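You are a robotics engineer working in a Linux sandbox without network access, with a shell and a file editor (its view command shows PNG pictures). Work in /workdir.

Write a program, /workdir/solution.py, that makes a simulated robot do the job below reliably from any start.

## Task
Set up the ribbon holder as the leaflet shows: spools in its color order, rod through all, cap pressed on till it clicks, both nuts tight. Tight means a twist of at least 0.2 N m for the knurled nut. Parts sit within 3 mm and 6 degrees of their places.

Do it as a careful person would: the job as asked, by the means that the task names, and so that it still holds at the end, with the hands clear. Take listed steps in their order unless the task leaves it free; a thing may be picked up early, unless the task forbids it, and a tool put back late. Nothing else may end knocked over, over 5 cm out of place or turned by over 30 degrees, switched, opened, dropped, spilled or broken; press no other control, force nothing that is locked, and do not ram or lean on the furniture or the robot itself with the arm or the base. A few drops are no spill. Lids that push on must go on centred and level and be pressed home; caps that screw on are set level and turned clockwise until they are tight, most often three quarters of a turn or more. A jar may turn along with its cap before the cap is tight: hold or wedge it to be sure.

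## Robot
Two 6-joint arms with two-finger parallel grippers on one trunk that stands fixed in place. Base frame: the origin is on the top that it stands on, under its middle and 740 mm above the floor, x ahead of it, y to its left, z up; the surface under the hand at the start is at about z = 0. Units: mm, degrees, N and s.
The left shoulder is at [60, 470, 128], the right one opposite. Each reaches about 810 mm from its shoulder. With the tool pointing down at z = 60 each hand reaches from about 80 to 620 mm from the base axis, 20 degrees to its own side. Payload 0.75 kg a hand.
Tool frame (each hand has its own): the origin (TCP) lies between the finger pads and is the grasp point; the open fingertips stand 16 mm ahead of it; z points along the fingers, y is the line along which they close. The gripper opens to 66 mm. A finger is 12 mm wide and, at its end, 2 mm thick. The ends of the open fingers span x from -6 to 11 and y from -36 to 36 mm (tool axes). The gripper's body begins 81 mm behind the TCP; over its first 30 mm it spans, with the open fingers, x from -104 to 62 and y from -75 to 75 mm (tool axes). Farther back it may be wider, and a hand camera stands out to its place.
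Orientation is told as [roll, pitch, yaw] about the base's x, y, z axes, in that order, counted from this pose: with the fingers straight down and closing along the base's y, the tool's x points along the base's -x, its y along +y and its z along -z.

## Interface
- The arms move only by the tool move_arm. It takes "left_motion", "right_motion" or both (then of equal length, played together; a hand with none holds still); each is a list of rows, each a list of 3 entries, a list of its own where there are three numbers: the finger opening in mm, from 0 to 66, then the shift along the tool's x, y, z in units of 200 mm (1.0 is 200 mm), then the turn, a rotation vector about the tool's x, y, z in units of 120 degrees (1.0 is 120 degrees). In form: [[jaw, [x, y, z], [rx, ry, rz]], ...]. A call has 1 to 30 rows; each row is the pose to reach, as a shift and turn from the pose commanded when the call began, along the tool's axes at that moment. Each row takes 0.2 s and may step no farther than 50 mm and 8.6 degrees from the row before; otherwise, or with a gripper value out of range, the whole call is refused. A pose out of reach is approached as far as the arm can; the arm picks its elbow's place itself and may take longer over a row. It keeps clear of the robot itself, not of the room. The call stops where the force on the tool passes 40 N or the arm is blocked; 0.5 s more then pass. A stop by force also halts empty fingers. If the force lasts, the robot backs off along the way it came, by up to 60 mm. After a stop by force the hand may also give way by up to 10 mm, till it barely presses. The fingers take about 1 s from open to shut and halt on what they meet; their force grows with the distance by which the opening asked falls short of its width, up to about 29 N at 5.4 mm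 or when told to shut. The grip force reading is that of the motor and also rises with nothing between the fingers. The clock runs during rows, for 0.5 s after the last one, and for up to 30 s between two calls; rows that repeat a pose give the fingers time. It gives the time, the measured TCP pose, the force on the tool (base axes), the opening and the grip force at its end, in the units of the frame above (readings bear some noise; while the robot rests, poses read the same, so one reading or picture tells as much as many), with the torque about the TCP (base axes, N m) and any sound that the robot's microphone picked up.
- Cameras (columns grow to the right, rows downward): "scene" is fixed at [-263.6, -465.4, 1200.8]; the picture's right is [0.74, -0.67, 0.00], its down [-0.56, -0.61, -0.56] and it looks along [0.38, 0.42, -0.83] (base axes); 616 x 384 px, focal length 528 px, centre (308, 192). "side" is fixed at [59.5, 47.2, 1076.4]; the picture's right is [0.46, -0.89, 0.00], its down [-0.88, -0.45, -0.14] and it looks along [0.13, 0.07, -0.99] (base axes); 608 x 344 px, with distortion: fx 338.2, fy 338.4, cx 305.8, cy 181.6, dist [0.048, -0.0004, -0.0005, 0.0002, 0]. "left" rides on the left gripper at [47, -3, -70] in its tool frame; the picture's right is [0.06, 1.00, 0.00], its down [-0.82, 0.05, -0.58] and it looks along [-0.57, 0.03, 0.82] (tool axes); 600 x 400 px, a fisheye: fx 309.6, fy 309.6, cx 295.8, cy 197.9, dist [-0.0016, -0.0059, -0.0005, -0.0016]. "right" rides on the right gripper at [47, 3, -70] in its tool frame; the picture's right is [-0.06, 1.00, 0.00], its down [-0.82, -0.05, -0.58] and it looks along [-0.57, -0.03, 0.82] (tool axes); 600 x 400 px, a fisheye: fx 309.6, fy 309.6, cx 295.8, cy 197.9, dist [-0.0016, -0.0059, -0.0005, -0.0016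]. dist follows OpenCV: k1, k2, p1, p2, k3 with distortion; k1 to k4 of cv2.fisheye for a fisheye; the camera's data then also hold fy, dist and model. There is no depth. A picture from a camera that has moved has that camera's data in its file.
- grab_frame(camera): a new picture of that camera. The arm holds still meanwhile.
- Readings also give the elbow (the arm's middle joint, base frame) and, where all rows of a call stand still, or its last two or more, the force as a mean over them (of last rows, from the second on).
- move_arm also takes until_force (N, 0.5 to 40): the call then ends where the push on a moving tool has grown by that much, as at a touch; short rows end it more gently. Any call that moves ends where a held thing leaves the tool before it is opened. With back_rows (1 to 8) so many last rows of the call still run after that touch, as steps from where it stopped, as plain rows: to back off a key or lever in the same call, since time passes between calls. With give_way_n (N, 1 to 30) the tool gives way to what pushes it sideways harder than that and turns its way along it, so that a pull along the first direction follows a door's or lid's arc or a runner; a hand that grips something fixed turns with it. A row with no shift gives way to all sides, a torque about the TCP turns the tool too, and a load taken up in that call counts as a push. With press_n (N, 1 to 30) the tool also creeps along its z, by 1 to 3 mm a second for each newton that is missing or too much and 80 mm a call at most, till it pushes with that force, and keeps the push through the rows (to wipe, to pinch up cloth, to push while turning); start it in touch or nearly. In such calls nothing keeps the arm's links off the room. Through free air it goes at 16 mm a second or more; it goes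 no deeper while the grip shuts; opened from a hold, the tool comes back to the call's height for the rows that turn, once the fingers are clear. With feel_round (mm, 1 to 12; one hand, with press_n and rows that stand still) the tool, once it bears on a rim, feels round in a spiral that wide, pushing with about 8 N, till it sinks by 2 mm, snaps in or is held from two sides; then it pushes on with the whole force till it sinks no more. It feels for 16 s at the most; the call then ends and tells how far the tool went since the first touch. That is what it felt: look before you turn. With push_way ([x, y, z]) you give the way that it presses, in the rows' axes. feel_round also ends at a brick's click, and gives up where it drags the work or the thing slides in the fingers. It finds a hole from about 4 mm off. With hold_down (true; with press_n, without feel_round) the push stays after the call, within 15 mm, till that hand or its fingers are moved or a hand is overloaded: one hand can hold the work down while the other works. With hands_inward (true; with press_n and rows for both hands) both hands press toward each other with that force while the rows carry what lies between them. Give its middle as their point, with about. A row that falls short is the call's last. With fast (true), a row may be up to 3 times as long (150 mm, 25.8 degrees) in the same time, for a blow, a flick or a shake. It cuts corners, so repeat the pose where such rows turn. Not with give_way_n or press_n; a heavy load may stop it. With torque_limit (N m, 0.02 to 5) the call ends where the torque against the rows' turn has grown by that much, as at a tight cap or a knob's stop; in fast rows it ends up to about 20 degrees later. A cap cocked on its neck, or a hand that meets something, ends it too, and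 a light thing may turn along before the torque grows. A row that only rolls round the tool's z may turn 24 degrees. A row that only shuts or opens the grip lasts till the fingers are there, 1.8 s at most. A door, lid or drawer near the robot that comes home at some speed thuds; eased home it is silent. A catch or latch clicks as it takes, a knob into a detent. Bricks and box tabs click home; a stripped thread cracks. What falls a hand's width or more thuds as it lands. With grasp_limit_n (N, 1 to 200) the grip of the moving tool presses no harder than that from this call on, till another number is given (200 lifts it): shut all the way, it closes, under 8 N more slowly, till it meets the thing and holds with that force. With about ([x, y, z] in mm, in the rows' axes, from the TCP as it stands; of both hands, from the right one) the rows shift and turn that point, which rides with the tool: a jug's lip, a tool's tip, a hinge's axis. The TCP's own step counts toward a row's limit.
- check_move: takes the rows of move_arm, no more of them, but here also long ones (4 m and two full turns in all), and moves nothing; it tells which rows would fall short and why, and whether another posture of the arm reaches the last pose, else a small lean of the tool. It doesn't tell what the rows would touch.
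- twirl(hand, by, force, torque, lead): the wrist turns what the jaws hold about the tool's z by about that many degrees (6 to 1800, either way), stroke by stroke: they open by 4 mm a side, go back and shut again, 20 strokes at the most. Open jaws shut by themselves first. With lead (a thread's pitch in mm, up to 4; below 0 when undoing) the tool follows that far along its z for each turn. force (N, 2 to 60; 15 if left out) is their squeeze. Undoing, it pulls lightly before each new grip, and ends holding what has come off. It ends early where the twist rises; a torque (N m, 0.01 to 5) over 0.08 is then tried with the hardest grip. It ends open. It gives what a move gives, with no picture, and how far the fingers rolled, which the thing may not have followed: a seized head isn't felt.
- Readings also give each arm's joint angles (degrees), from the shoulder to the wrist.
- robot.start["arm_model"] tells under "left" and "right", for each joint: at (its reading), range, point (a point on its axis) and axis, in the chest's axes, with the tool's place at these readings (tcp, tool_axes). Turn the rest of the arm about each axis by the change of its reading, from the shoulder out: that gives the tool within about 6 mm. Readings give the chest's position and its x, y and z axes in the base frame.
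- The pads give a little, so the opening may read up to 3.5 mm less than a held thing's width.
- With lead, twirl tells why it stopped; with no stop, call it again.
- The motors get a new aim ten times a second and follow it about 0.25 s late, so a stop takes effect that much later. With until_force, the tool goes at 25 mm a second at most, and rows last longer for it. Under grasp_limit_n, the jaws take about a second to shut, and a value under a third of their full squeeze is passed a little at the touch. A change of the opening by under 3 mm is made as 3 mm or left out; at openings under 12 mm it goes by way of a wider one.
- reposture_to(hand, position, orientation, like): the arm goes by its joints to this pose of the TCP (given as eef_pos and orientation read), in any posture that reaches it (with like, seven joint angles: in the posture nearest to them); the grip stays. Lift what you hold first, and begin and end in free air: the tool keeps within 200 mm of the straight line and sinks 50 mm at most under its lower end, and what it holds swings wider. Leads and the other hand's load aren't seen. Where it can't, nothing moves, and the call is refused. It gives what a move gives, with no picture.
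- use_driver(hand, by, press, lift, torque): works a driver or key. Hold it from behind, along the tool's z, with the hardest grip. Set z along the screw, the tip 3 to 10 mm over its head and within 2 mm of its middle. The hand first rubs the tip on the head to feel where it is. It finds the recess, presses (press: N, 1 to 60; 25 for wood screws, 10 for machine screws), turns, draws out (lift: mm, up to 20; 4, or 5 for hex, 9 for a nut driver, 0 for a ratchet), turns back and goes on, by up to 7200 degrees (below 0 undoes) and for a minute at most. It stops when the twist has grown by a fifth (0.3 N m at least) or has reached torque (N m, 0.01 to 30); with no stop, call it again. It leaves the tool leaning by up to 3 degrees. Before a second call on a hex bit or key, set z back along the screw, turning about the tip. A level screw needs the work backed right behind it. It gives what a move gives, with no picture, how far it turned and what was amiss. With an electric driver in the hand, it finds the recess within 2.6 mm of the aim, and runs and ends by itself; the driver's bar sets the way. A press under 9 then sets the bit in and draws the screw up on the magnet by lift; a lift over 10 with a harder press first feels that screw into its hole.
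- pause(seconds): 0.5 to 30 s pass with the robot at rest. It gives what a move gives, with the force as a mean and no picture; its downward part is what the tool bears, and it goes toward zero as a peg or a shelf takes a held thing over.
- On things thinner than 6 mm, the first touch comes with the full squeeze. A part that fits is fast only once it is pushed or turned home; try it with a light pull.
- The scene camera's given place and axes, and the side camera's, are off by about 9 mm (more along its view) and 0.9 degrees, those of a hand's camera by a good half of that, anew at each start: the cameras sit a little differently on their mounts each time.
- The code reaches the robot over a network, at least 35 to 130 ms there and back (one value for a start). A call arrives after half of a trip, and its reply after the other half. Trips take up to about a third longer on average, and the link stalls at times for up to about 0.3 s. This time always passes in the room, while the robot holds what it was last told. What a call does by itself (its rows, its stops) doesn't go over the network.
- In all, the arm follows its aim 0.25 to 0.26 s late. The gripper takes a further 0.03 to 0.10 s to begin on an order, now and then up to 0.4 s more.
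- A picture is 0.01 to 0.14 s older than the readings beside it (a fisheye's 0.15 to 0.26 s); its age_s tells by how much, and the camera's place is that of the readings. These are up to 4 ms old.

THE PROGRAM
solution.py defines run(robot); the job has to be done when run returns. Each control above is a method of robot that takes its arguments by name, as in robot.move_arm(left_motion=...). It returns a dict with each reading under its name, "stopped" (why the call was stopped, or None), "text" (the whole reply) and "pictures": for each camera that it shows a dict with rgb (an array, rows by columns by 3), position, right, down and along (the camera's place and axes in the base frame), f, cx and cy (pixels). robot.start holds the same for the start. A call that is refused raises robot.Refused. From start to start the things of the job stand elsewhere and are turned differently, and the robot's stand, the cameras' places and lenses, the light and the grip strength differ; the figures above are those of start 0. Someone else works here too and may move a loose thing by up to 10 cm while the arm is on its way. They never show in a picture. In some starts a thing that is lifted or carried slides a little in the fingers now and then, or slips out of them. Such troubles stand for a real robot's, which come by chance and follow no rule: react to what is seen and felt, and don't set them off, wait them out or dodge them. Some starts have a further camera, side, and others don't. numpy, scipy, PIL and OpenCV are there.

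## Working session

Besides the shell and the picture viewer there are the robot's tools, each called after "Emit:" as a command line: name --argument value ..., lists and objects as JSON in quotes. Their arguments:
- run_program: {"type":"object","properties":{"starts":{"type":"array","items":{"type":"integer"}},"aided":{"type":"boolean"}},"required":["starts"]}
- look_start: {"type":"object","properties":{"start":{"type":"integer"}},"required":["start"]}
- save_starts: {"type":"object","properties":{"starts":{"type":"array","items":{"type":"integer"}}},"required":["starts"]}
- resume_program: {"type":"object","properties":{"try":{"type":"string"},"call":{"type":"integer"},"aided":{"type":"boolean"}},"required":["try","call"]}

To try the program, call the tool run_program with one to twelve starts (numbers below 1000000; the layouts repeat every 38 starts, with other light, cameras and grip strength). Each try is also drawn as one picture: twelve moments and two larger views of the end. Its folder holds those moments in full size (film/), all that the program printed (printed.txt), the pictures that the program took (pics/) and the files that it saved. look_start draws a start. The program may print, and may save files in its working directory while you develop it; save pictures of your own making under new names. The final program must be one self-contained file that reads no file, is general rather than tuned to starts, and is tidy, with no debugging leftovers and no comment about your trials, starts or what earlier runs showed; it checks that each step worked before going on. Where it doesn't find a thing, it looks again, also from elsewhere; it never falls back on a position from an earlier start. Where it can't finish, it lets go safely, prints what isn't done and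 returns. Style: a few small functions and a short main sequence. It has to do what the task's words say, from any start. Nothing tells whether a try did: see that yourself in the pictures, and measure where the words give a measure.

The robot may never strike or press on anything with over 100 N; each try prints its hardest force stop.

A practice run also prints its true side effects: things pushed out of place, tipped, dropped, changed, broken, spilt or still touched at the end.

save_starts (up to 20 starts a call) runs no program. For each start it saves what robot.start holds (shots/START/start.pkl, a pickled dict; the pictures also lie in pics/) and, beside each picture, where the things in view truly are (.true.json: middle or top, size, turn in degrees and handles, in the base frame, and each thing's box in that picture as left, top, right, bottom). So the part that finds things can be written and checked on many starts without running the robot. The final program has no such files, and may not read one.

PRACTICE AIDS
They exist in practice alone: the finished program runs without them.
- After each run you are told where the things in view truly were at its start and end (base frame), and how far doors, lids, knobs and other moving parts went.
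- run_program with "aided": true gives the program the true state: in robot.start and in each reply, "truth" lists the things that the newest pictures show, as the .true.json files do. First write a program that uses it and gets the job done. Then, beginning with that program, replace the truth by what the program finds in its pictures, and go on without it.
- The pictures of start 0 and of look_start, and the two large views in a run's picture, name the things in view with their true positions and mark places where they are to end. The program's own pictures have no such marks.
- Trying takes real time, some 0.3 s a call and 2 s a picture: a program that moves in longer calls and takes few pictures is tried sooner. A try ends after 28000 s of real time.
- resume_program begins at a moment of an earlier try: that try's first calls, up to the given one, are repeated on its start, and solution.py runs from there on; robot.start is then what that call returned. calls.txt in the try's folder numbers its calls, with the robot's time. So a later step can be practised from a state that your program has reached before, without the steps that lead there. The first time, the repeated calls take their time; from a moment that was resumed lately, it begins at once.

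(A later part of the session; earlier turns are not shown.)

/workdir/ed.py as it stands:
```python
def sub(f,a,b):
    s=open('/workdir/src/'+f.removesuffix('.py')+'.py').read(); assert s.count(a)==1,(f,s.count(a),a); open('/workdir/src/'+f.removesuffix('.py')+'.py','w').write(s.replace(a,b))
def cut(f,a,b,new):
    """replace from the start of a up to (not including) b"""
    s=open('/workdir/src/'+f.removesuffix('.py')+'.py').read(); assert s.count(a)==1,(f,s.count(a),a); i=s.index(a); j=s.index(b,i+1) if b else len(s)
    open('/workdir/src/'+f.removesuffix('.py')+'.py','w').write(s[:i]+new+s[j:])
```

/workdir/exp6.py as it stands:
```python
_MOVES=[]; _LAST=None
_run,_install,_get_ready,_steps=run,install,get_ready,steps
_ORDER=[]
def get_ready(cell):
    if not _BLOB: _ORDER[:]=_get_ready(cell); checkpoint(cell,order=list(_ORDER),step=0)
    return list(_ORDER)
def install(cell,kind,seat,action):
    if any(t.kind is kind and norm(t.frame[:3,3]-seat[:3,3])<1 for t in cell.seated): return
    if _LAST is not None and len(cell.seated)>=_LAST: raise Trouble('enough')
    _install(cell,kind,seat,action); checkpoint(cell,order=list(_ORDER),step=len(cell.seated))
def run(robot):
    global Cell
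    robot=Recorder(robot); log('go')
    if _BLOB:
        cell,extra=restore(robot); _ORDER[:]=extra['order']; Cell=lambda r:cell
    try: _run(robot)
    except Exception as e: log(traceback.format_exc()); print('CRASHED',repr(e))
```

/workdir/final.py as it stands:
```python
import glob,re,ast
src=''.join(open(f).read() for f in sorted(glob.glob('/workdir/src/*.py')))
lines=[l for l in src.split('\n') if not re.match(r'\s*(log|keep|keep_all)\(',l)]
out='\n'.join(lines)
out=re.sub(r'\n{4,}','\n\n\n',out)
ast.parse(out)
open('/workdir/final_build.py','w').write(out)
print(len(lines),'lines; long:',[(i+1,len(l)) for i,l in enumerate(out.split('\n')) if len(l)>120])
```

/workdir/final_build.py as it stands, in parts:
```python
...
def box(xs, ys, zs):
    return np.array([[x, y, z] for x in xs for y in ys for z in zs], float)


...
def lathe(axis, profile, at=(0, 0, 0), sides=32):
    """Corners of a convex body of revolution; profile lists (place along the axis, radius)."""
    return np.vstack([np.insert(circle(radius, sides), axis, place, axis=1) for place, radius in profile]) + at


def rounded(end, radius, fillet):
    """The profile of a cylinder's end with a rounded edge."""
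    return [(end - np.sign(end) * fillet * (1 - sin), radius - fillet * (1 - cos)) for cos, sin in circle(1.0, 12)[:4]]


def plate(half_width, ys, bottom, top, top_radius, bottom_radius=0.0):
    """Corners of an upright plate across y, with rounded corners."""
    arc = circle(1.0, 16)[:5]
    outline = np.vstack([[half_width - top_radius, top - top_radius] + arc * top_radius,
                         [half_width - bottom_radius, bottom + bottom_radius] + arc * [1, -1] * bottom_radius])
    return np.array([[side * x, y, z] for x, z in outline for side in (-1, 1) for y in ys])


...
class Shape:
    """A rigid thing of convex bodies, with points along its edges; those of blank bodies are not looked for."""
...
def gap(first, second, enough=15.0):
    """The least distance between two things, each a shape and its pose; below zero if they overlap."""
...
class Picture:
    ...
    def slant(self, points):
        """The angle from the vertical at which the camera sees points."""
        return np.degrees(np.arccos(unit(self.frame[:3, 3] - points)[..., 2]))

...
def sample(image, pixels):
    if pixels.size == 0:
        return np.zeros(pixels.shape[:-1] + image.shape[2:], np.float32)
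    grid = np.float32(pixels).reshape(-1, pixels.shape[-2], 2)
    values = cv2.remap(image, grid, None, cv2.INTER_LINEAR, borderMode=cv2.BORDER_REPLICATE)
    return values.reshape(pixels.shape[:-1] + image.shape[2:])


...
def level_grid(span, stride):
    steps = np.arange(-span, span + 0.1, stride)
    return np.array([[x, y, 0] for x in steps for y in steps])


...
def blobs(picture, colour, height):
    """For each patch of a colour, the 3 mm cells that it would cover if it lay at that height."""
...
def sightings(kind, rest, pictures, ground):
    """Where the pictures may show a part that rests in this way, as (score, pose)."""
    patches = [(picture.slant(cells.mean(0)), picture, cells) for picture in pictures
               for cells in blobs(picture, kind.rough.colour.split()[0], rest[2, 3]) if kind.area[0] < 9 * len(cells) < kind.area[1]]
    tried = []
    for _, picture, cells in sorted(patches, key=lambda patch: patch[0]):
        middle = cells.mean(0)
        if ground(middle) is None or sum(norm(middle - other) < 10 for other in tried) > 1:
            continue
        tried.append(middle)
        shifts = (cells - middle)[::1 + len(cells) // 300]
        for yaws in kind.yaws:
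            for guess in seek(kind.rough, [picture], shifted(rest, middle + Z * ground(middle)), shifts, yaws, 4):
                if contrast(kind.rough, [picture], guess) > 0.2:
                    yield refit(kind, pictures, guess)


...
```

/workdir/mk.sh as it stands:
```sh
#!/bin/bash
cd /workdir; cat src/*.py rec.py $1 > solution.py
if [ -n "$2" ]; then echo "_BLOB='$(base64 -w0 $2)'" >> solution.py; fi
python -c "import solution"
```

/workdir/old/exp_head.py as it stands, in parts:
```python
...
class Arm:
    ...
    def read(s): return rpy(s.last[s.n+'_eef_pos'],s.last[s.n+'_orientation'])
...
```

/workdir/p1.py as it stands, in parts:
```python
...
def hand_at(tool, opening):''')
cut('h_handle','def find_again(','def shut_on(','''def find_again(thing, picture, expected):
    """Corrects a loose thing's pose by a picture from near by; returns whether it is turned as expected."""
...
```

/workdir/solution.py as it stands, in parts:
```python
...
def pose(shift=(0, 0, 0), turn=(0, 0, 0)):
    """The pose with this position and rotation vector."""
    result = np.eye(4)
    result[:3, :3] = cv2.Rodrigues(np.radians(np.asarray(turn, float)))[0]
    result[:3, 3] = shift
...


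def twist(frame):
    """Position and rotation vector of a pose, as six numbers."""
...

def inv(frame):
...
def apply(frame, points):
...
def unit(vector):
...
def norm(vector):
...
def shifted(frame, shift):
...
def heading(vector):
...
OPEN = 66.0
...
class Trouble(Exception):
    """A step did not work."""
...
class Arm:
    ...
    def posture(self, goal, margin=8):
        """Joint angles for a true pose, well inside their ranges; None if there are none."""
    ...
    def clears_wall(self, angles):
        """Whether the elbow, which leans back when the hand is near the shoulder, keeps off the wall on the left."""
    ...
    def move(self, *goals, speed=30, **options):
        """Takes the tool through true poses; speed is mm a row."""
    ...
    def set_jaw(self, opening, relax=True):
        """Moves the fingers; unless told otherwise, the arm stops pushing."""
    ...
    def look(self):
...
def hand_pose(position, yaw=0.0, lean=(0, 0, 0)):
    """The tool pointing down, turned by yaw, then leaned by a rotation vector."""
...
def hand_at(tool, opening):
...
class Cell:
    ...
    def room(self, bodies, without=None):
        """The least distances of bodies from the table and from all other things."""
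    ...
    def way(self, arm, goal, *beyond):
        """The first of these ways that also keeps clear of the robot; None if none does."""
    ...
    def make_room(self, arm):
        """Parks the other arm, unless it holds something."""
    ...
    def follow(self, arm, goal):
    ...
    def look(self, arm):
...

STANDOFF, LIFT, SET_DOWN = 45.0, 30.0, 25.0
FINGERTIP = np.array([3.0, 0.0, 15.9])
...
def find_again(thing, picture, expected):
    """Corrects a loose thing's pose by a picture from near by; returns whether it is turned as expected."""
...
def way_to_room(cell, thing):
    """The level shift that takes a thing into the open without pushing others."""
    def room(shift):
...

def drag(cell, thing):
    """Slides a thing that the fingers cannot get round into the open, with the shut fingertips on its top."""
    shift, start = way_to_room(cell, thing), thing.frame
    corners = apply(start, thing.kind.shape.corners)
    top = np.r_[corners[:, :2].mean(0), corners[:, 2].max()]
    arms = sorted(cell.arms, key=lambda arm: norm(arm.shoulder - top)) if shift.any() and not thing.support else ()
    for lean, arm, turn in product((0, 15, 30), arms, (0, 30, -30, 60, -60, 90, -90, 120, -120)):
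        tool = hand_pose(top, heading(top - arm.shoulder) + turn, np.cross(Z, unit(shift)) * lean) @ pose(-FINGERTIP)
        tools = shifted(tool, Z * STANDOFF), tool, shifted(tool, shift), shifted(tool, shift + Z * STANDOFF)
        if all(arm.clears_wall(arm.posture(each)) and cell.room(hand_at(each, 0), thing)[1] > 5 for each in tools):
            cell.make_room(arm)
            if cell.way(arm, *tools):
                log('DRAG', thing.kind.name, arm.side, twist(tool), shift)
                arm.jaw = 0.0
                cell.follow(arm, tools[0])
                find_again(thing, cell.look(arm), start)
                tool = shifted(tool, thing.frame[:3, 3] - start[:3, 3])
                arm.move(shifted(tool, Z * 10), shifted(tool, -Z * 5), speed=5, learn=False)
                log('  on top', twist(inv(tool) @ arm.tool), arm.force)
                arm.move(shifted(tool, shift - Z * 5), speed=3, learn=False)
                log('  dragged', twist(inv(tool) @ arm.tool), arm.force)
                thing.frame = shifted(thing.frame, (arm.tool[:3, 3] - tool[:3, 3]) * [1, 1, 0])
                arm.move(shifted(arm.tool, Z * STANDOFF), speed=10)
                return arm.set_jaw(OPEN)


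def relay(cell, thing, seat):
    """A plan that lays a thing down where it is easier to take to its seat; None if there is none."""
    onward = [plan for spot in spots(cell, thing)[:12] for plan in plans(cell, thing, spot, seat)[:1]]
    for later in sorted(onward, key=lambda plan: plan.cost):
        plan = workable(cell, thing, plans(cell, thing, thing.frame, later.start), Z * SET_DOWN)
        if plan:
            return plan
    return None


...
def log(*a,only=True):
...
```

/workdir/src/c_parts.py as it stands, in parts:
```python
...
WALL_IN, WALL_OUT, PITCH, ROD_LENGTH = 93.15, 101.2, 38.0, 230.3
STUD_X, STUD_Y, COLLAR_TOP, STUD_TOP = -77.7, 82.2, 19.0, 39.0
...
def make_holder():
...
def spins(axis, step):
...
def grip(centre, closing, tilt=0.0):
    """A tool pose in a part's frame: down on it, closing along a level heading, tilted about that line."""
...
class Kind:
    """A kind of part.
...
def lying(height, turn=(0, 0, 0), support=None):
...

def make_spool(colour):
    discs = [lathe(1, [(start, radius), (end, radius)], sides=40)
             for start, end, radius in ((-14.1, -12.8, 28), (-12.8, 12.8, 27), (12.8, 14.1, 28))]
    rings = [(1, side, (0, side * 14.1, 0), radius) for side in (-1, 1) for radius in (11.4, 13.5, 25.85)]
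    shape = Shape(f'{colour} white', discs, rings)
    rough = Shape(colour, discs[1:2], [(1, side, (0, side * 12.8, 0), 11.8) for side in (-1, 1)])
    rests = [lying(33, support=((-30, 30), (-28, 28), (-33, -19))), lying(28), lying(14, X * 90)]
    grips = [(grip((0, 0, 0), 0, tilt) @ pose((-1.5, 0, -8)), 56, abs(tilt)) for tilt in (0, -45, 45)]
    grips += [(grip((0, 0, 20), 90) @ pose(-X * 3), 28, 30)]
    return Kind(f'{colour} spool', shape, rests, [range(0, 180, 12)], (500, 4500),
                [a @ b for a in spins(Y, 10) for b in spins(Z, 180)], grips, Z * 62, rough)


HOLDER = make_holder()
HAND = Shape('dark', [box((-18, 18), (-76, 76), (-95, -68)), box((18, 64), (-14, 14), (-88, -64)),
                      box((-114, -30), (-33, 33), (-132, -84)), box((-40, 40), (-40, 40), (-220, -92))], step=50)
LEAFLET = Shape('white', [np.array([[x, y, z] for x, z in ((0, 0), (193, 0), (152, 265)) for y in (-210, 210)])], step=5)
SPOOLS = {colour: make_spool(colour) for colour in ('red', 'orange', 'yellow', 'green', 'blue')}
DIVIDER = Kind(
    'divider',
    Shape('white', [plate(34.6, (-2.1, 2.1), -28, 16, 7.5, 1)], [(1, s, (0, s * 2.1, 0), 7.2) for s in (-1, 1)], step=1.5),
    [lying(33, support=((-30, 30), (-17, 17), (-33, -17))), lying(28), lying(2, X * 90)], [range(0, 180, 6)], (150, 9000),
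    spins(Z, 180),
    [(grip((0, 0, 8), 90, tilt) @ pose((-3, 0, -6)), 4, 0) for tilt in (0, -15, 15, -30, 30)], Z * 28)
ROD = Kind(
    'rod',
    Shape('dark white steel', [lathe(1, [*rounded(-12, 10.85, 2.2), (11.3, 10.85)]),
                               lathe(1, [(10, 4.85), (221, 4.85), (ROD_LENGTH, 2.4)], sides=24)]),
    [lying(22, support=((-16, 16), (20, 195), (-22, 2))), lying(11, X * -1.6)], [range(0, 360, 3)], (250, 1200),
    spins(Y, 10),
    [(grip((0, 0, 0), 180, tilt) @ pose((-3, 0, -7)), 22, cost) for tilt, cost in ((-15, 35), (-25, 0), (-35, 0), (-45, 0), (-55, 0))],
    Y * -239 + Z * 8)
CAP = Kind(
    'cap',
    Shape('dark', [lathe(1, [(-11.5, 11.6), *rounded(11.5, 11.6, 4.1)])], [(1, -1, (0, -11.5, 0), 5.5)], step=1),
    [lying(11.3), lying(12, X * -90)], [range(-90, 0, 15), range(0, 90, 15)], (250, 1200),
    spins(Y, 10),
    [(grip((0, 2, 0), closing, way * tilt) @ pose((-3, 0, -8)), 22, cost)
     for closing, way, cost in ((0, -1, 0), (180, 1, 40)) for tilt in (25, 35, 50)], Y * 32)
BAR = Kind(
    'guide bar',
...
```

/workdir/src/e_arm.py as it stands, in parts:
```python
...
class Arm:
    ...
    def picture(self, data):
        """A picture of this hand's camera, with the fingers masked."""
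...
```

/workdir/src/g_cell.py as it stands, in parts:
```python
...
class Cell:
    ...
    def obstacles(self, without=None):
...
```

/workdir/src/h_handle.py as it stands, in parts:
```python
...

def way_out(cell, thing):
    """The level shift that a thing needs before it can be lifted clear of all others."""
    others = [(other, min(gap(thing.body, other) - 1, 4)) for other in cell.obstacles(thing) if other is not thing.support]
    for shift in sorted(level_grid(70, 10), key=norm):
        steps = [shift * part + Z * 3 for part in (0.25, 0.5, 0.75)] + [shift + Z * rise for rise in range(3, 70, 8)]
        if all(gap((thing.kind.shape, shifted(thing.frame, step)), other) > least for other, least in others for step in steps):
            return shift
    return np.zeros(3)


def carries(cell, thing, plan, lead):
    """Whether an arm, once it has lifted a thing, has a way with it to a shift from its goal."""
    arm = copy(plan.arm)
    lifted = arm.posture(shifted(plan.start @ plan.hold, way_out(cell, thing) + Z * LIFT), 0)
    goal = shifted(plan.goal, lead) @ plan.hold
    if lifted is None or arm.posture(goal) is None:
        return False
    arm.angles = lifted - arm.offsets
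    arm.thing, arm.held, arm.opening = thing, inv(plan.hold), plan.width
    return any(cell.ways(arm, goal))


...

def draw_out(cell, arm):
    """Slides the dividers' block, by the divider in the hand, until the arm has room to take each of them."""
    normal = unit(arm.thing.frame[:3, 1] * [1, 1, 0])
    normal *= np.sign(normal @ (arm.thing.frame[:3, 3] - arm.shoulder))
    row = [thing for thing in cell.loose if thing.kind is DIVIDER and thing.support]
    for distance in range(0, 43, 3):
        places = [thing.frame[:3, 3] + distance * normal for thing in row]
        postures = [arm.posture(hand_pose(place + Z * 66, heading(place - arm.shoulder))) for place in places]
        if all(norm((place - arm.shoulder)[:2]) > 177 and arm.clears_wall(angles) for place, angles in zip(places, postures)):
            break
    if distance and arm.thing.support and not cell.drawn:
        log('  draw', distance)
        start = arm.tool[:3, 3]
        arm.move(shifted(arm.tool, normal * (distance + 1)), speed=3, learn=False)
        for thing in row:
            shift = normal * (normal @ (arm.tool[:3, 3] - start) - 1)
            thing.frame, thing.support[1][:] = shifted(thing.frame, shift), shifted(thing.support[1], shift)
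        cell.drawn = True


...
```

```bash
cd /workdir && python - <<'E'
from ed import *
cut('h_handle','def drag(cell, thing):','def relay(','''def drag_plan(cell, thing, shift):
    """An arm and the pose in which its shut fingertips bear on a thing's top, with room to slide it by a shift."""
    corners = apply(thing.frame, thing.kind.shape.corners)
    top = np.r_[corners[:, :2].mean(0), corners[:, 2].max()]
    arms = sorted(cell.arms, key=lambda arm: norm(arm.shoulder - top)) if shift.any() and not thing.support else ()
    for lean, arm, turn in product((0, 15, 30), arms, (0, 30, -30, 60, -60, 90, -90, 120, -120)):
        tool = hand_pose(top, heading(top - arm.shoulder) + turn, np.cross(Z, unit(shift)) * lean) @ pose(-FINGERTIP)
        tools = [shifted(tool, step) for step in (Z * OVERHEAD, Z * STANDOFF, 0 * Z, shift, shift + Z * OVERHEAD)]
        if all(arm.clears_wall(arm.posture(each)) and cell.room(hand_at(each, 0), thing)[1] > 5 for each in tools):
            cell.make_room(arm)
            if cell.room(hand_at(tools[0], OPEN), thing)[1] > 5 and cell.way(arm, *tools):
                return arm, tool
    raise Trouble(f'no hand can get at the {thing.kind.name}')


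def drag(cell, thing):
    """Slides a thing that the fingers cannot get round into the open."""
    shift, start = way_to_room(cell, thing), thing.frame
    arm, tool = drag_plan(cell, thing, shift)
    log('DRAG', thing.kind.name, arm.side, twist(tool), shift)
    cell.follow(arm, shifted(tool, Z * OVERHEAD))
    find_again(thing, cell.look(arm), start)
    tool = shifted(tool, thing.frame[:3, 3] - start[:3, 3])
    arm.set_jaw(0)
    arm.move(shifted(tool, Z * 10), speed=8)
    arm.move(shifted(tool, -Z * 5), speed=5, learn=False)
    touch = arm.tool[:3, 3]
    log('  on top', twist(inv(tool) @ arm.tool), arm.force)
    arm.move(shifted(tool, shift - Z * 5), speed=3, learn=False)
    log('  dragged', twist(inv(tool) @ arm.tool), arm.force)
    thing.frame = shifted(thing.frame, (arm.tool[:3, 3] - touch) * [1, 1, 0])
    arm.move(shifted(arm.tool, Z * OVERHEAD), speed=10)
    arm.set_jaw(OPEN)


''')
sub('h_handle','STANDOFF, LIFT, SET_DOWN = 45.0, 30.0, 25.0','STANDOFF, OVERHEAD, LIFT, SET_DOWN = 45.0, 70.0, 30.0, 25.0')
E
./mk.sh exp6.py runs/044_start51/ck0514.pkl; echo "_LAST=12" >> solution.py
```

```text
(no output)
```

Emit:
resume_program --try "044_start51" --call 514

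```text
start 51: the program ran to its end; ended at 856 s after 16 calls; force stops 0; side effects: none; picture: runs/045_start51/film.png
truly, at the start (base frame, mm): spool divider middle [275.0, 423.0, 27.0], turned -77.0 degrees; spool divider middle [283.0, 390.0, 27.0], turned -77.0 degrees; spool divider middle [291.0, 357.0, 27.0], turned -77.0 degrees; spool divider middle [299.0, 324.0, 27.0], turned -77.0 degrees; small ribbon spool middle [193.0, -143.0, 33.0], turned -170.0 degrees; small ribbon spool middle [165.0, 19.0, 33.0], turned -170.0 degrees; small ribbon spool middle [202.0, -197.0, 33.0], turned -170.0 degrees; small ribbon spool middle [174.0, -35.0, 33.0], turned -170.0 degrees; small ribbon spool middle [183.0, -89.0, 33.0], turned -170.0 degrees; spool rod middle [378.0, -107.0, 22.0], turned 161.0 degrees; guide bar middle [405.0, 155.0, 6.0], turned 87.0 degrees; rod cap middle [480.0, 275.0, 11.0], turned 150.0 degrees; knurled nut middle [437.0, 360.0, 7.0], turned 158.0 degrees; knurled nut middle [153.0, 173.0, 7.0], turned 45.0 degrees; globe collar middle [418.0, -495.0, 8.0], turned -90.0 degrees; globe middle [268.0, -490.0, 45.0], turned -90.0 degrees
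truly, at the end (base frame, mm): spool divider middle [347.0, 167.0, 34.0], turned -90.0 degrees; spool divider middle [348.0, 129.0, 34.0], turned -90.0 degrees; spool divider middle [348.0, 91.0, 34.0], turned -90.0 degrees; spool divider middle [348.0, 53.0, 34.0], turned -90.0 degrees; small ribbon spool middle [349.0, 185.0, 40.0], turned -180.0 degrees; small ribbon spool middle [350.0, 147.0, 40.0], turned 180.0 degrees; small ribbon spool middle [347.0, 109.0, 40.0], turned -180.0 degrees; small ribbon spool middle [350.0, 72.0, 40.0], turned -180.0 degrees; small ribbon spool middle [349.0, 34.0, 40.0], turned 180.0 degrees; spool rod middle [347.0, 106.0, 39.0], turned -180.0 degrees; guide bar middle [405.0, 155.0, 6.0], turned 87.0 degrees; rod cap middle [347.0, 224.0, 39.0], turned 0.0 degrees; knurled nut middle [437.0, 360.0, 7.0], turned 158.0 degrees; knurled nut middle [153.0, 173.0, 7.0], turned 45.0 degrees; divider block middle [285.0, 376.0, 8.0], turned -79.0 degrees; globe middle [268.0, -490.0, 45.0], turned -90.0 degrees
Stopped because enough. Not installed: nut, nut.
```

```bash
cd /workdir && cat runs/045_start51/notes.txt | cut -c1-200; tail -5 runs/045_start51/calls.txt | cut -c1-200; ls runs/045_start51
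```

```text
   0 go
 514 TROUBLE no rod is to be seen
 523   holder 0.7 237 [ 0.4  0.1  0.1 -0.1  0.1  0. ]
 523   check rod 0.97 31 [-0.2  0.3 -1.4] [-0.2 -0.3 -0.7]
 525   holder 0.7 238 [ 0.3  0.3  0.1 -0.1  0.1 -0. ]
 525   check rod 0.97 31 [-0.2  0.2 -1.3] [-0.3 -0.2 -1. ]
 525 CHECKPOINT {'order': ['red', 'orange', 'yellow', 'green', 'blue'], 'step': 12} real 657 clock 847.7
526 849.4 s move_arm
527 849.5 s check_move
528 851.1 s move_arm
529 851.3 s check_move
530 855.9 s move_arm
calls.txt
ck0525.pkl
film
film.png
k0523_check.jpg
k0523_check.pkl
k0525_check.jpg
k0525_check.pkl
notes.txt
pics
printed.txt
solution.py
```

```bash
cd /workdir && python - <<'E'
s=open('exp6.py').read()
s=s.replace("    if any(t.kind is kind and norm(t.frame[:3,3]-seat[:3,3])<1 for t in cell.seated): return\n","    _N[0]+=1\n    if _N[0]<=len(cell.seated): return\n").replace("_ORDER=[]","_ORDER=[]; _N=[0]")
open('exp6.py','w').write(s)
E
./mk.sh exp6.py runs/044_start51/ck0514.pkl; echo "_LAST=12" >> solution.py
```

```text
(no output)
```

Emit:
resume_program --try "044_start51" --call 514

```text
start 51: the program ran to its end; ended at 940 s after 49 calls; force stops 0; side effects: none; picture: runs/046_start51/film.png
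truly, at the start (base frame, mm): spool divider middle [275.0, 423.0, 27.0], turned -77.0 degrees; spool divider middle [283.0, 390.0, 27.0], turned -77.0 degrees; spool divider middle [291.0, 357.0, 27.0], turned -77.0 degrees; spool divider middle [299.0, 324.0, 27.0], turned -77.0 degrees; small ribbon spool middle [193.0, -143.0, 33.0], turned -170.0 degrees; small ribbon spool middle [165.0, 19.0, 33.0], turned -170.0 degrees; small ribbon spool middle [202.0, -197.0, 33.0], turned -170.0 degrees; small ribbon spool middle [174.0, -35.0, 33.0], turned -170.0 degrees; small ribbon spool middle [183.0, -89.0, 33.0], turned -170.0 degrees; spool rod middle [378.0, -107.0, 22.0], turned 161.0 degrees; guide bar middle [405.0, 155.0, 6.0], turned 87.0 degrees; rod cap middle [480.0, 275.0, 11.0], turned 150.0 degrees; knurled nut middle [437.0, 360.0, 7.0], turned 158.0 degrees; knurled nut middle [153.0, 173.0, 7.0], turned 45.0 degrees; globe collar middle [418.0, -495.0, 8.0], turned -90.0 degrees; globe middle [268.0, -490.0, 45.0], turned -90.0 degrees
truly, at the end (base frame, mm): spool divider middle [347.0, 167.0, 34.0], turned -90.0 degrees; spool divider middle [348.0, 129.0, 34.0], turned -90.0 degrees; spool divider middle [348.0, 91.0, 34.0], turned -90.0 degrees; spool divider middle [348.0, 53.0, 34.0], turned -90.0 degrees; small ribbon spool middle [349.0, 185.0, 40.0], turned -180.0 degrees; small ribbon spool middle [350.0, 147.0, 40.0], turned 180.0 degrees; small ribbon spool middle [347.0, 109.0, 40.0], turned -180.0 degrees; small ribbon spool middle [350.0, 72.0, 40.0], turned -180.0 degrees; small ribbon spool middle [349.0, 34.0, 40.0], turned 180.0 degrees; spool rod middle [347.0, 106.0, 39.0], turned -180.0 degrees; guide bar middle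 [271.0, 110.0, 26.0], turned 90.0 degrees; rod cap middle [347.0, 224.0, 39.0], turned 0.0 degrees; knurled nut middle [437.0, 360.0, 7.0], turned 158.0 degrees; knurled nut middle [84.0, 239.0, 7.0], turned 46.0 degrees; divider block middle [285.0, 376.0, 8.0], turned -79.0 degrees; globe middle [268.0, -490.0, 45.0], turned -90.0 degrees
Stopped because enough. Not installed: nut, nut.
```

```bash
cd /workdir && grep -v refused runs/046_start51/notes.txt | cut -c1-200
```

```text
   0 go
 517 approach guide bar left cost 134 [ 61.3 120.4  19.3 122.4 116.4 -16.1]
 521   seen 0.89 [-0.2  1.1 -0.2] [-0. -0.  0.]
 522   run up 1 [-0.5 -0.1 -0. ]
 524   closed 17.2 [ 0.   0.2 -0.4 -0.1  0.3 -0.2] [ 0.5 -0.4  0.2] 30.2
 524   aside [0. 0. 0.]
 529   holder 0.62 48 [ 0.2 -0.3  0.8 -0.  -0.1 -0. ]
 529   sight 0.92 215 [ 0.2  0.3  0.2 -0.1 -0.1 -0.2] 
 531   laid [ 0.5 -1.3  0.8 -0.3 -0.1 -0. ] [ 0.4  1.6 13.5]
 535 approach guide bar left cost 3 [-172.7  -11.7   18.7   68.8  166.1   -0.4]
 539   seen 0.99 [-0.6  0.7 -0.6] [ 0.1  0.1 -0.1]
 540   run up 1 [ 0.  -0.8 -0. ]
 542   closed 16.8 [ 0.9 -0.4  0.3  0.2  0.1  0.4] [ 0.6 -1.2  0. ] 29.8
 542   aside [0. 0. 0.]
 547   holder 0.66 57 [ 0.3 -0.3  0.1  0.   0.  -0.1]
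 547   sight 1.0 123 [-0.6  0.3 -0.2 -0.1  0.3  0.2] 
 548   run up 1 [ 0.5 -0.3 -0.3]
 549   going 14 [ 0.2 -0.4 13.7 -0.2 -0.  -0.2] [ 0.4 -0.5  3.5]
 550   going 6 [ 0.6 -0.1  6.3 -0.1 -0.2  0.1] [ 0.8 -0.3  2.7]
 551   going -1 [ 0.1  0.1 -0.4 -0.2 -0.3  0. ] [-1.1  1.5  9.1]
 553   holder 0.68 53 [ 0.2  0.   0.2  0.1  0.  -0. ]
 553   sight 0.99 112 [ 0.2 -0.  -0.1  0.1  0.2  0. ] 
 553   down [ 0.2 -0.  -0.4 -0.1 -0.2 -0. ] [-1.3  1.9  9.4]
 558   holder 0.81 204 [ 0.2  0.3  0.5  0.1  0.1 -0.1]
 558   check guide bar 0.99 140 [ 0.2  0.  -0.2] [-0.2  0.1 -0. ]
 558 CHECKPOINT {'order': ['red', 'orange', 'yellow', 'green', 'blue'], 'step': 12} real 180 clock 931.6
```

```bash
cd /workdir && python - <<'E'
import re,glob,os
for f in sorted(glob.glob('runs/0[34]*_start*/notes.txt')):
    cur=None; first=False
    for l in open(f):
        m=re.search(r'approach (\w+( \w+)?) (left|right)',l)
        if m: cur=m.group(1); first=True
        m=re.search(r' sight ([\d.]+) (\d+) \[([^\]]*)\]',l)
        if m and first:
            first=False
            v=[float(x) for x in m.group(3).split()]
            if max(abs(v[0]),abs(v[2]))>2.5 or (abs(v[4])>4 and 'spool' not in cur and cur!='rod'): print(f[5:17],cur,l.strip()[:90])
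        if 'DROP' in l: print(f[5:17],l.strip()[:120])
E
ls -d runs/0[34]*_start* | wc -l
```

```text
030_start4/n nut 1482   sight 0.76 59 [ 0.2  0.2 -1.8 -0.   4.5 -0. ]
030_start6/n nut 665   sight 0.7 55 [-0.1  0.   1.7 -0.   4.2 -0. ]
030_start6/n nut 816   sight 0.65 51 [-0.6  0.   1.8 -0.1  5.1 -0.1]
033_start0/n red spool 276   sight 0.82 224 [0.1 0.  2.6 0.  0.1 0.2]
035_start10/ rod 916   sight 0.61 30 [-1.7  0.2  3.2 -0.1  5.5  0. ]
035_start19/ orange spool 320   sight 0.73 204 [-0.2  0.2  2.8 -0.   0.3  0. ]
035_start19/ 610 DROP guide bar 0.0 17.0 [  59.2  103.2   89.9  -10.7 -179.6   -0.1]
035_start19/ 686 DROP guide bar 0.0 17.0 [  58.   121.   119.5    3.3 -179.7   -0.5]
035_start19/ 762 DROP guide bar 0.0 17.0 [ 15.7  72.1  91.1  48.5 172.9   0.5]
035_start27/ orange spool 301   sight 0.78 218 [ 0.3  0.  -2.9 -0.   0.4 -0.1]
036_start17/ orange spool 333   sight 0.79 220 [ 0.1 -0.   2.9  0.   0.  -0. ]
036_start18/ nut 908   sight 0.75 61 [-0.5  0.3 -1.5 -0.1  4.4 -0.1]
036_start21/ blue spool 429   sight 0.79 213 [-2.8 -0.  -6.1 -0.1 -0.8 -0.1]
036_start21/ nut 655   sight 0.78 62 [-1.  -0.3 -0.7  0.1  4.1  0. ]
036_start22/ rod 581   sight 0.79 346 [-0.9 -0.3  2.9  0.1  4.4 -0.2] watched
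036_start22/ 894 DROP nut 0.0 25.2 [-57.  -94.8  89.6  19.7 178.7  -0.1]
041_start25/ nut 837   sight 0.52 36 [-0.6 -0.1  3.2  0.1 -3.6 -0. ]
041_start33/ 705 DROP guide bar 0.0 16.9 [  37.5   11.6  119.9 -125.6 -128.6   -0.1]
043_start28/ blue spool 381   sight 0.69 183 [-0.2  0.1 -3.1 -0.  -0.2 -0. ]
044_start41/ yellow spool 335   sight 0.84 235 [ 0.1  0.1 -2.7 -0.  -0.2 -0.2]
044_start51/ blue spool 400   sight 0.74 206 [-0.7  0.3 -3.  -0.  -0.2  0.1]
044_start57/ rod 583   sight 0.84 42 [-3.7  0.3  0.3 -0.3 -1.  -0.2]
044_start62/ green spool 382   sight 0.78 207 [-0.3  0.1 -3.9 -0.  -0.1 -0. ]
68
```

```bash
cd /workdir && python final.py && awk 'length>120 {print FILENAME": "FNR": "$0}' src/*.py | grep -v "log(" 
```

```text
1856 lines; long: [(260, 121), (264, 123), (265, 122), (274, 135), (296, 124), (516, 121), (576, 133), (722, 124), (1148, 121), (1258, 123), (1261, 128), (1350, 126), (1542, 123), (1554, 122)]
src/c_parts.py: 90: LEAFLET = Shape('white', [np.array([[x, y, z] for x, z in ((0, 0), (193, 0), (152, 265)) for y in (-210, 210)])], step=5)
src/c_parts.py: 94:     Shape('white', [plate(34.6, (-2.1, 2.1), -28, 16, 7.5, 1)], [(1, s, (0, s * 2.1, 0), 7.2) for s in (-1, 1)], step=1.5),
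src/c_parts.py: 95:     [lying(33, support=((-30, 30), (-17, 17), (-33, -17))), lying(28), lying(2, X * 90)], [range(0, 180, 6)], (150, 9000),
src/c_parts.py: 104:     [(grip((0, 0, 0), 180, tilt) @ pose((-3, 0, -7)), 22, cost) for tilt, cost in ((-15, 35), (-25, 0), (-35, 0), (-45, 0), (-55, 0))],
src/c_parts.py: 126:     Shape('brass', [lathe(2, [(3.8, 13.25), (4.3, 13.25)])], [(2, 1, (0, 0, 4.3), 3.1)], [NUT_HEAD - Z * 0.1, NUT_NECK], 1),
src/d_vision.py: 215:     contrast = sum(sample(mask, pixels - k * normals[some]) - sample(mask, pixels + k * normals[some]) for k in (1.5, 4))
src/d_vision.py: 275:                for cells in blobs(picture, kind.rough.colour.split()[0], rest[2, 3]) if kind.area[0] < 9 * len(cells) < kind.area[1]]
src/e_arm.py: 127:         return {f'{self.side}_motion': [[self.jaw, (step[:3] / 200).tolist(), (step[3:] / 120).tolist()] for step in steps]}
src/g_cell.py: 204:         patch = np.array([slope * up - Y * (96 + 19 * place + aside) for up in range(52, 69, 2) for aside in (-3, 0, 3)])
src/h_handle.py: 60:     others = [(other, min(gap(thing.body, other) - 1, 4)) for other in cell.obstacles(thing) if other is not thing.support]
src/h_handle.py: 63:         if all(gap((thing.kind.shape, shifted(thing.frame, step)), other) > least for other, least in others for step in steps):
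src/h_handle.py: 159:         if all(norm((place - arm.shoulder)[:2]) > 177 and arm.clears_wall(angles) for place, angles in zip(places, postures)):
src/h_handle.py: 362:     there = found.share > 0.35 and found.count > 20 and norm(found.frame[:3, 3] - place[:3, 3]) < (9 if kind is NUT else 5)
src/i_steps.py: 11: SEARCH = np.array([(0, 0), (0, 0), (0, 1), (0, -1), (1, 0), (-1, 0), (0, 2), (0, -2), (1, 1), (-1, -1), (1, -1), (-1, 1)])
```

```bash
cd /workdir && cp -r src old/src_046 && cat > p2.py <<'E'
from ed import *
cut('c_parts','def make_spool(colour):',None,'''def make_spool(colour):
    discs = [lathe(1, [(start, radius), (end, radius)], sides=40)
             for start, end, radius in ((-14.1, -12.8, 28), (-12.8, 12.8, 27), (12.8, 14.1, 28))]
    rings = [(1, side, (0, side * 14.1, 0), radius) for side in (-1, 1) for radius in (11.4, 13.5, 25.85)]
    by_rims = [(grip((0, 0, 0), 0, tilt) @ pose((-1.5, 0, -8)), 56, abs(tilt)) for tilt in (0, -45, 45)]
    by_faces = grip((0, 0, 20), 90) @ pose(-X * 3), 28, 30
    return Kind(
        f'{colour} spool', Shape(f'{colour} white', discs, rings),
        rests=[lying(33, support=((-30, 30), (-28, 28), (-33, -19))), lying(28), lying(14, X * 90)],
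        yaws=[range(0, 180, 12)], area=(500, 4500),
        symmetries=[roll @ flip for roll in spins(Y, 10) for flip in spins(Z, 180)],
        grips=[*by_rims, by_faces], lead=Z * 62,
        rough=Shape(colour, discs[1:2], [(1, side, (0, side * 12.8, 0), 11.8) for side in (-1, 1)]))


HOLDER = make_holder()
HAND = Shape('dark', [box((-18, 18), (-76, 76), (-95, -68)), box((18, 64), (-14, 14), (-88, -64)),
                      box((-114, -30), (-33, 33), (-132, -84)), box((-40, 40), (-40, 40), (-220, -92))], step=50)
LEAFLET = Shape('white', [np.array([[x, y, z] for x, z in ((0, 0), (193, 0), (152, 265)) for y in (-210, 210)])],
                step=5)
SPOOLS = {colour: make_spool(colour) for colour in ('red', 'orange', 'yellow', 'green', 'blue')}
DIVIDER = Kind(
    'divider', Shape('white', [plate(34.6, (-2.1, 2.1), -28, 16, 7.5, 1)],
                     [(1, side, (0, side * 2.1, 0), 7.2) for side in (-1, 1)], step=1.5),
    rests=[lying(33, support=((-30, 30), (-17, 17), (-33, -17))), lying(28), lying(2, X * 90)],
    yaws=[range(0, 180, 6)], area=(150, 9000), symmetries=spins(Z, 180),
    grips=[(grip((0, 0, 8), 90, tilt) @ pose((-3, 0, -6)), 4, 0) for tilt in (0, -15, 15, -30, 30)], lead=Z * 28)
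ROD = Kind(
    'rod', Shape('dark white steel', [lathe(1, [*rounded(-12, 10.85, 2.2), (11.3, 10.85)]),
                                      lathe(1, [(10, 4.85), (221, 4.85), (ROD_LENGTH, 2.4)], sides=24)]),
    rests=[lying(22, support=((-16, 16), (20, 195), (-22, 2))), lying(11, X * -1.6)],
    yaws=[range(0, 360, 3)], area=(250, 1200), symmetries=spins(Y, 10),
    grips=[(grip((0, 0, 0), 180, tilt) @ pose((-3, 0, -7)), 22, cost)
           for tilt, cost in ((-15, 35), (-25, 0), (-35, 0), (-45, 0), (-55, 0))], lead=Y * -239 + Z * 8)
CAP = Kind(
    'cap', Shape('dark', [lathe(1, [(-11.5, 11.6), *rounded(11.5, 11.6, 4.1)])], [(1, -1, (0, -11.5, 0), 5.5)], step=1),
    rests=[lying(11.3), lying(12, X * -90)],
    yaws=[range(-90, 0, 15), range(0, 90, 15)], area=(250, 1200), symmetries=spins(Y, 10),
    grips=[(grip((0, 2, 0), closing, way * tilt) @ pose((-3, 0, -8)), 22, cost)
           for closing, way, cost in ((0, -1, 0), (180, 1, 40)) for tilt in (25, 35, 50)], lead=Y * 32)
BAR = Kind(
    'guide bar', Shape('pink', [box((-9, 9), (-97.1, 97.1), (-5.4, 5.4))],
                       [(2, side, (0, end * STUD_Y, side * 5.4), 3.55) for side in (-1, 1) for end in (-1, 1)]),
    rests=[lying(5.5), lying(9, Y * 90)],
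    yaws=[range(0, 180, 3)], area=(1000, 6500),
    symmetries=[roll @ flip for roll in spins(Y, 180) for flip in spins(Z, 180)],
    grips=[(grip((0, along, -2.5), 180, tilt) @ pose(-Z * (16 + abs(tilt) / 8)), 18, cost)
           for along, cost in ((20, 0), (0, 5), (45, 6), (-25, 11), (-50, 17), (72, 90), (-72, 95))
           for tilt in (0, -15, 15, -30, 30)], lead=Z * 34)
NUT_HEAD, NUT_NECK = lathe(2, [(-4.3, 13.25), (4.3, 13.25)]), lathe(2, [(-8.7, 6), (-4, 6)], sides=8)
NUT_FACE, NUT_HOLE = lathe(2, [(3.8, 13.25), (4.3, 13.25)]), (2, 1, (0, 0, 4.3), 3.1)
NUT = Kind(
    'nut', Shape('brass', [NUT_FACE], [NUT_HOLE], [NUT_HEAD - Z * 0.1, NUT_NECK], step=1),
    rests=[lying(8.7)], yaws=[[0]], area=(250, 1200), symmetries=spins(Z, 15),
    grips=[(grip((0, 0, -5), 90, tilt) @ pose((-2.5, 0, -16 - tilt / 8)), 26.5, tilt * 5) for tilt in (0, 20, 40)],
    lead=Z * 23, rough=Shape('brass', [NUT_HEAD], [NUT_HOLE], [NUT_NECK], step=1))
PARTS = {BAR: 1, NUT: 2, **{spool: 1 for spool in SPOOLS.values()}, ROD: 1, CAP: 1, DIVIDER: 4}
''')
sub('d_vision','''    contrast = sum(sample(mask, pixels - k * normals[some]) - sample(mask, pixels + k * normals[some]) for k in (1.5, 4))
    return (contrast * shown).mean(1) / 2, shown.mean(1)''','''    steps = sum(sample(mask, pixels - k * normals[some]) - sample(mask, pixels + k * normals[some]) for k in (1.5, 4))
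    return (steps * shown).mean(1) / 2, shown.mean(1)''')
sub('d_vision','''    patches = [(picture.slant(cells.mean(0)), picture, cells) for picture in pictures
               for cells in blobs(picture, kind.rough.colour.split()[0], rest[2, 3]) if kind.area[0] < 9 * len(cells) < kind.area[1]]
''','''    colour, (least, most) = kind.rough.colour.split()[0], kind.area
    patches = [(picture.slant(cells.mean(0)), picture, cells) for picture in pictures
               for cells in blobs(picture, colour, rest[2, 3]) if least < 9 * len(cells) < most]
''')
sub('e_arm','''        return {f'{self.side}_motion': [[self.jaw, (step[:3] / 200).tolist(), (step[3:] / 120).tolist()] for step in steps]}
''','''        rows = [[self.jaw, (step[:3] / 200).tolist(), (step[3:] / 120).tolist()] for step in steps]
        return {f'{self.side}_motion': rows}
''')
sub('g_cell','''        patch = np.array([slope * up - Y * (96 + 19 * place + aside) for up in range(52, 69, 2) for aside in (-3, 0, 3)])
''','''        patch = [slope * up - Y * (96 + 19 * place + aside) for up in range(52, 69, 2) for aside in (-3, 0, 3)]
''')
cut('h_handle','def way_out(','def carries(','''def way_out(cell, thing):
    """The level shift that a thing needs before it can be lifted clear of all others."""
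    others = [other for other in cell.obstacles(thing) if other is not thing.support]
    needs = [min(gap(thing.body, other) - 1, 4) for other in others]
    for shift in sorted(level_grid(70, 10), key=norm):
        steps = [shift * part + Z * 3 for part in (0.25, 0.5, 0.75)] + [shift + Z * rise for rise in range(3, 70, 8)]
        bodies = [(thing.kind.shape, shifted(thing.frame, step)) for step in steps]
        if all(gap(body, other) > need for other, need in zip(others, needs) for body in bodies):
            return shift
    return np.zeros(3)


''')
sub('h_handle','''        places = [thing.frame[:3, 3] + distance * normal for thing in row]
        postures = [arm.posture(hand_pose(place + Z * 66, heading(place - arm.shoulder))) for place in places]
        if all(norm((place - arm.shoulder)[:2]) > 177 and arm.clears_wall(angles) for place, angles in zip(places, postures)):
            break
''','''        if all(has_elbow_room(arm, thing.frame[:3, 3] + distance * normal) for thing in row):
            break
''')
sub('h_handle','''def draw_out(cell, arm):''','''def has_elbow_room(arm, place):
    """Whether a place is far enough from the shoulder to lift a thing from it."""
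    angles = arm.posture(hand_pose(place + Z * 66, heading(place - arm.shoulder)))
    return norm((place - arm.shoulder)[:2]) > 177 and arm.clears_wall(angles)


def draw_out(cell, arm):''')
sub('h_handle','''    there = found.share > 0.35 and found.count > 20 and norm(found.frame[:3, 3] - place[:3, 3]) < (9 if kind is NUT else 5)
    return holder, found.frame if there else None''','''    near = norm(found.frame[:3, 3] - place[:3, 3]) < (9 if kind is NUT else 5)
    return holder, found.frame if near and found.share > 0.35 and found.count > 20 else None''')
sub('i_steps','''SEARCH = np.array([(0, 0), (0, 0), (0, 1), (0, -1), (1, 0), (-1, 0), (0, 2), (0, -2), (1, 1), (-1, -1), (1, -1), (-1, 1)])''','''SEARCH = np.array([(0, 0), (0, 0), (0, 1), (0, -1), (1, 0), (-1, 0), (0, 2), (0, -2),
                   (1, 1), (-1, -1), (1, -1), (-1, 1)])''')
E
python p2.py && python final.py && cat > cmp.py <<'E'
import glob,numpy as np
def load(d):
    g={}; exec(''.join(open(f).read() for f in sorted(glob.glob(d+'/[abc]_*.py'))),g); return g
a,b=load('old/src_046'),load('src')
def flat(o):
    if isinstance(o,(list,tuple,range)): return [x for e in o for x in flat(e)]
    if isinstance(o,np.ndarray): return o.ravel().tolist()
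    if hasattr(o,'__dict__'): return flat(list(o.__dict__.values()))
    return [o]
for k,l in zip(a['PARTS'],b['PARTS']): print(k.name,flat(k)==flat(l))
E
python cmp.py
```

```text
1864 lines; long: []
guide bar True
nut True
red spool True
orange spool True
yellow spool True
green spool True
blue spool True
rod True
cap True
divider True
```

```bash
cd /workdir && ./mk.sh exp6.py
```

```text
(no output)
```

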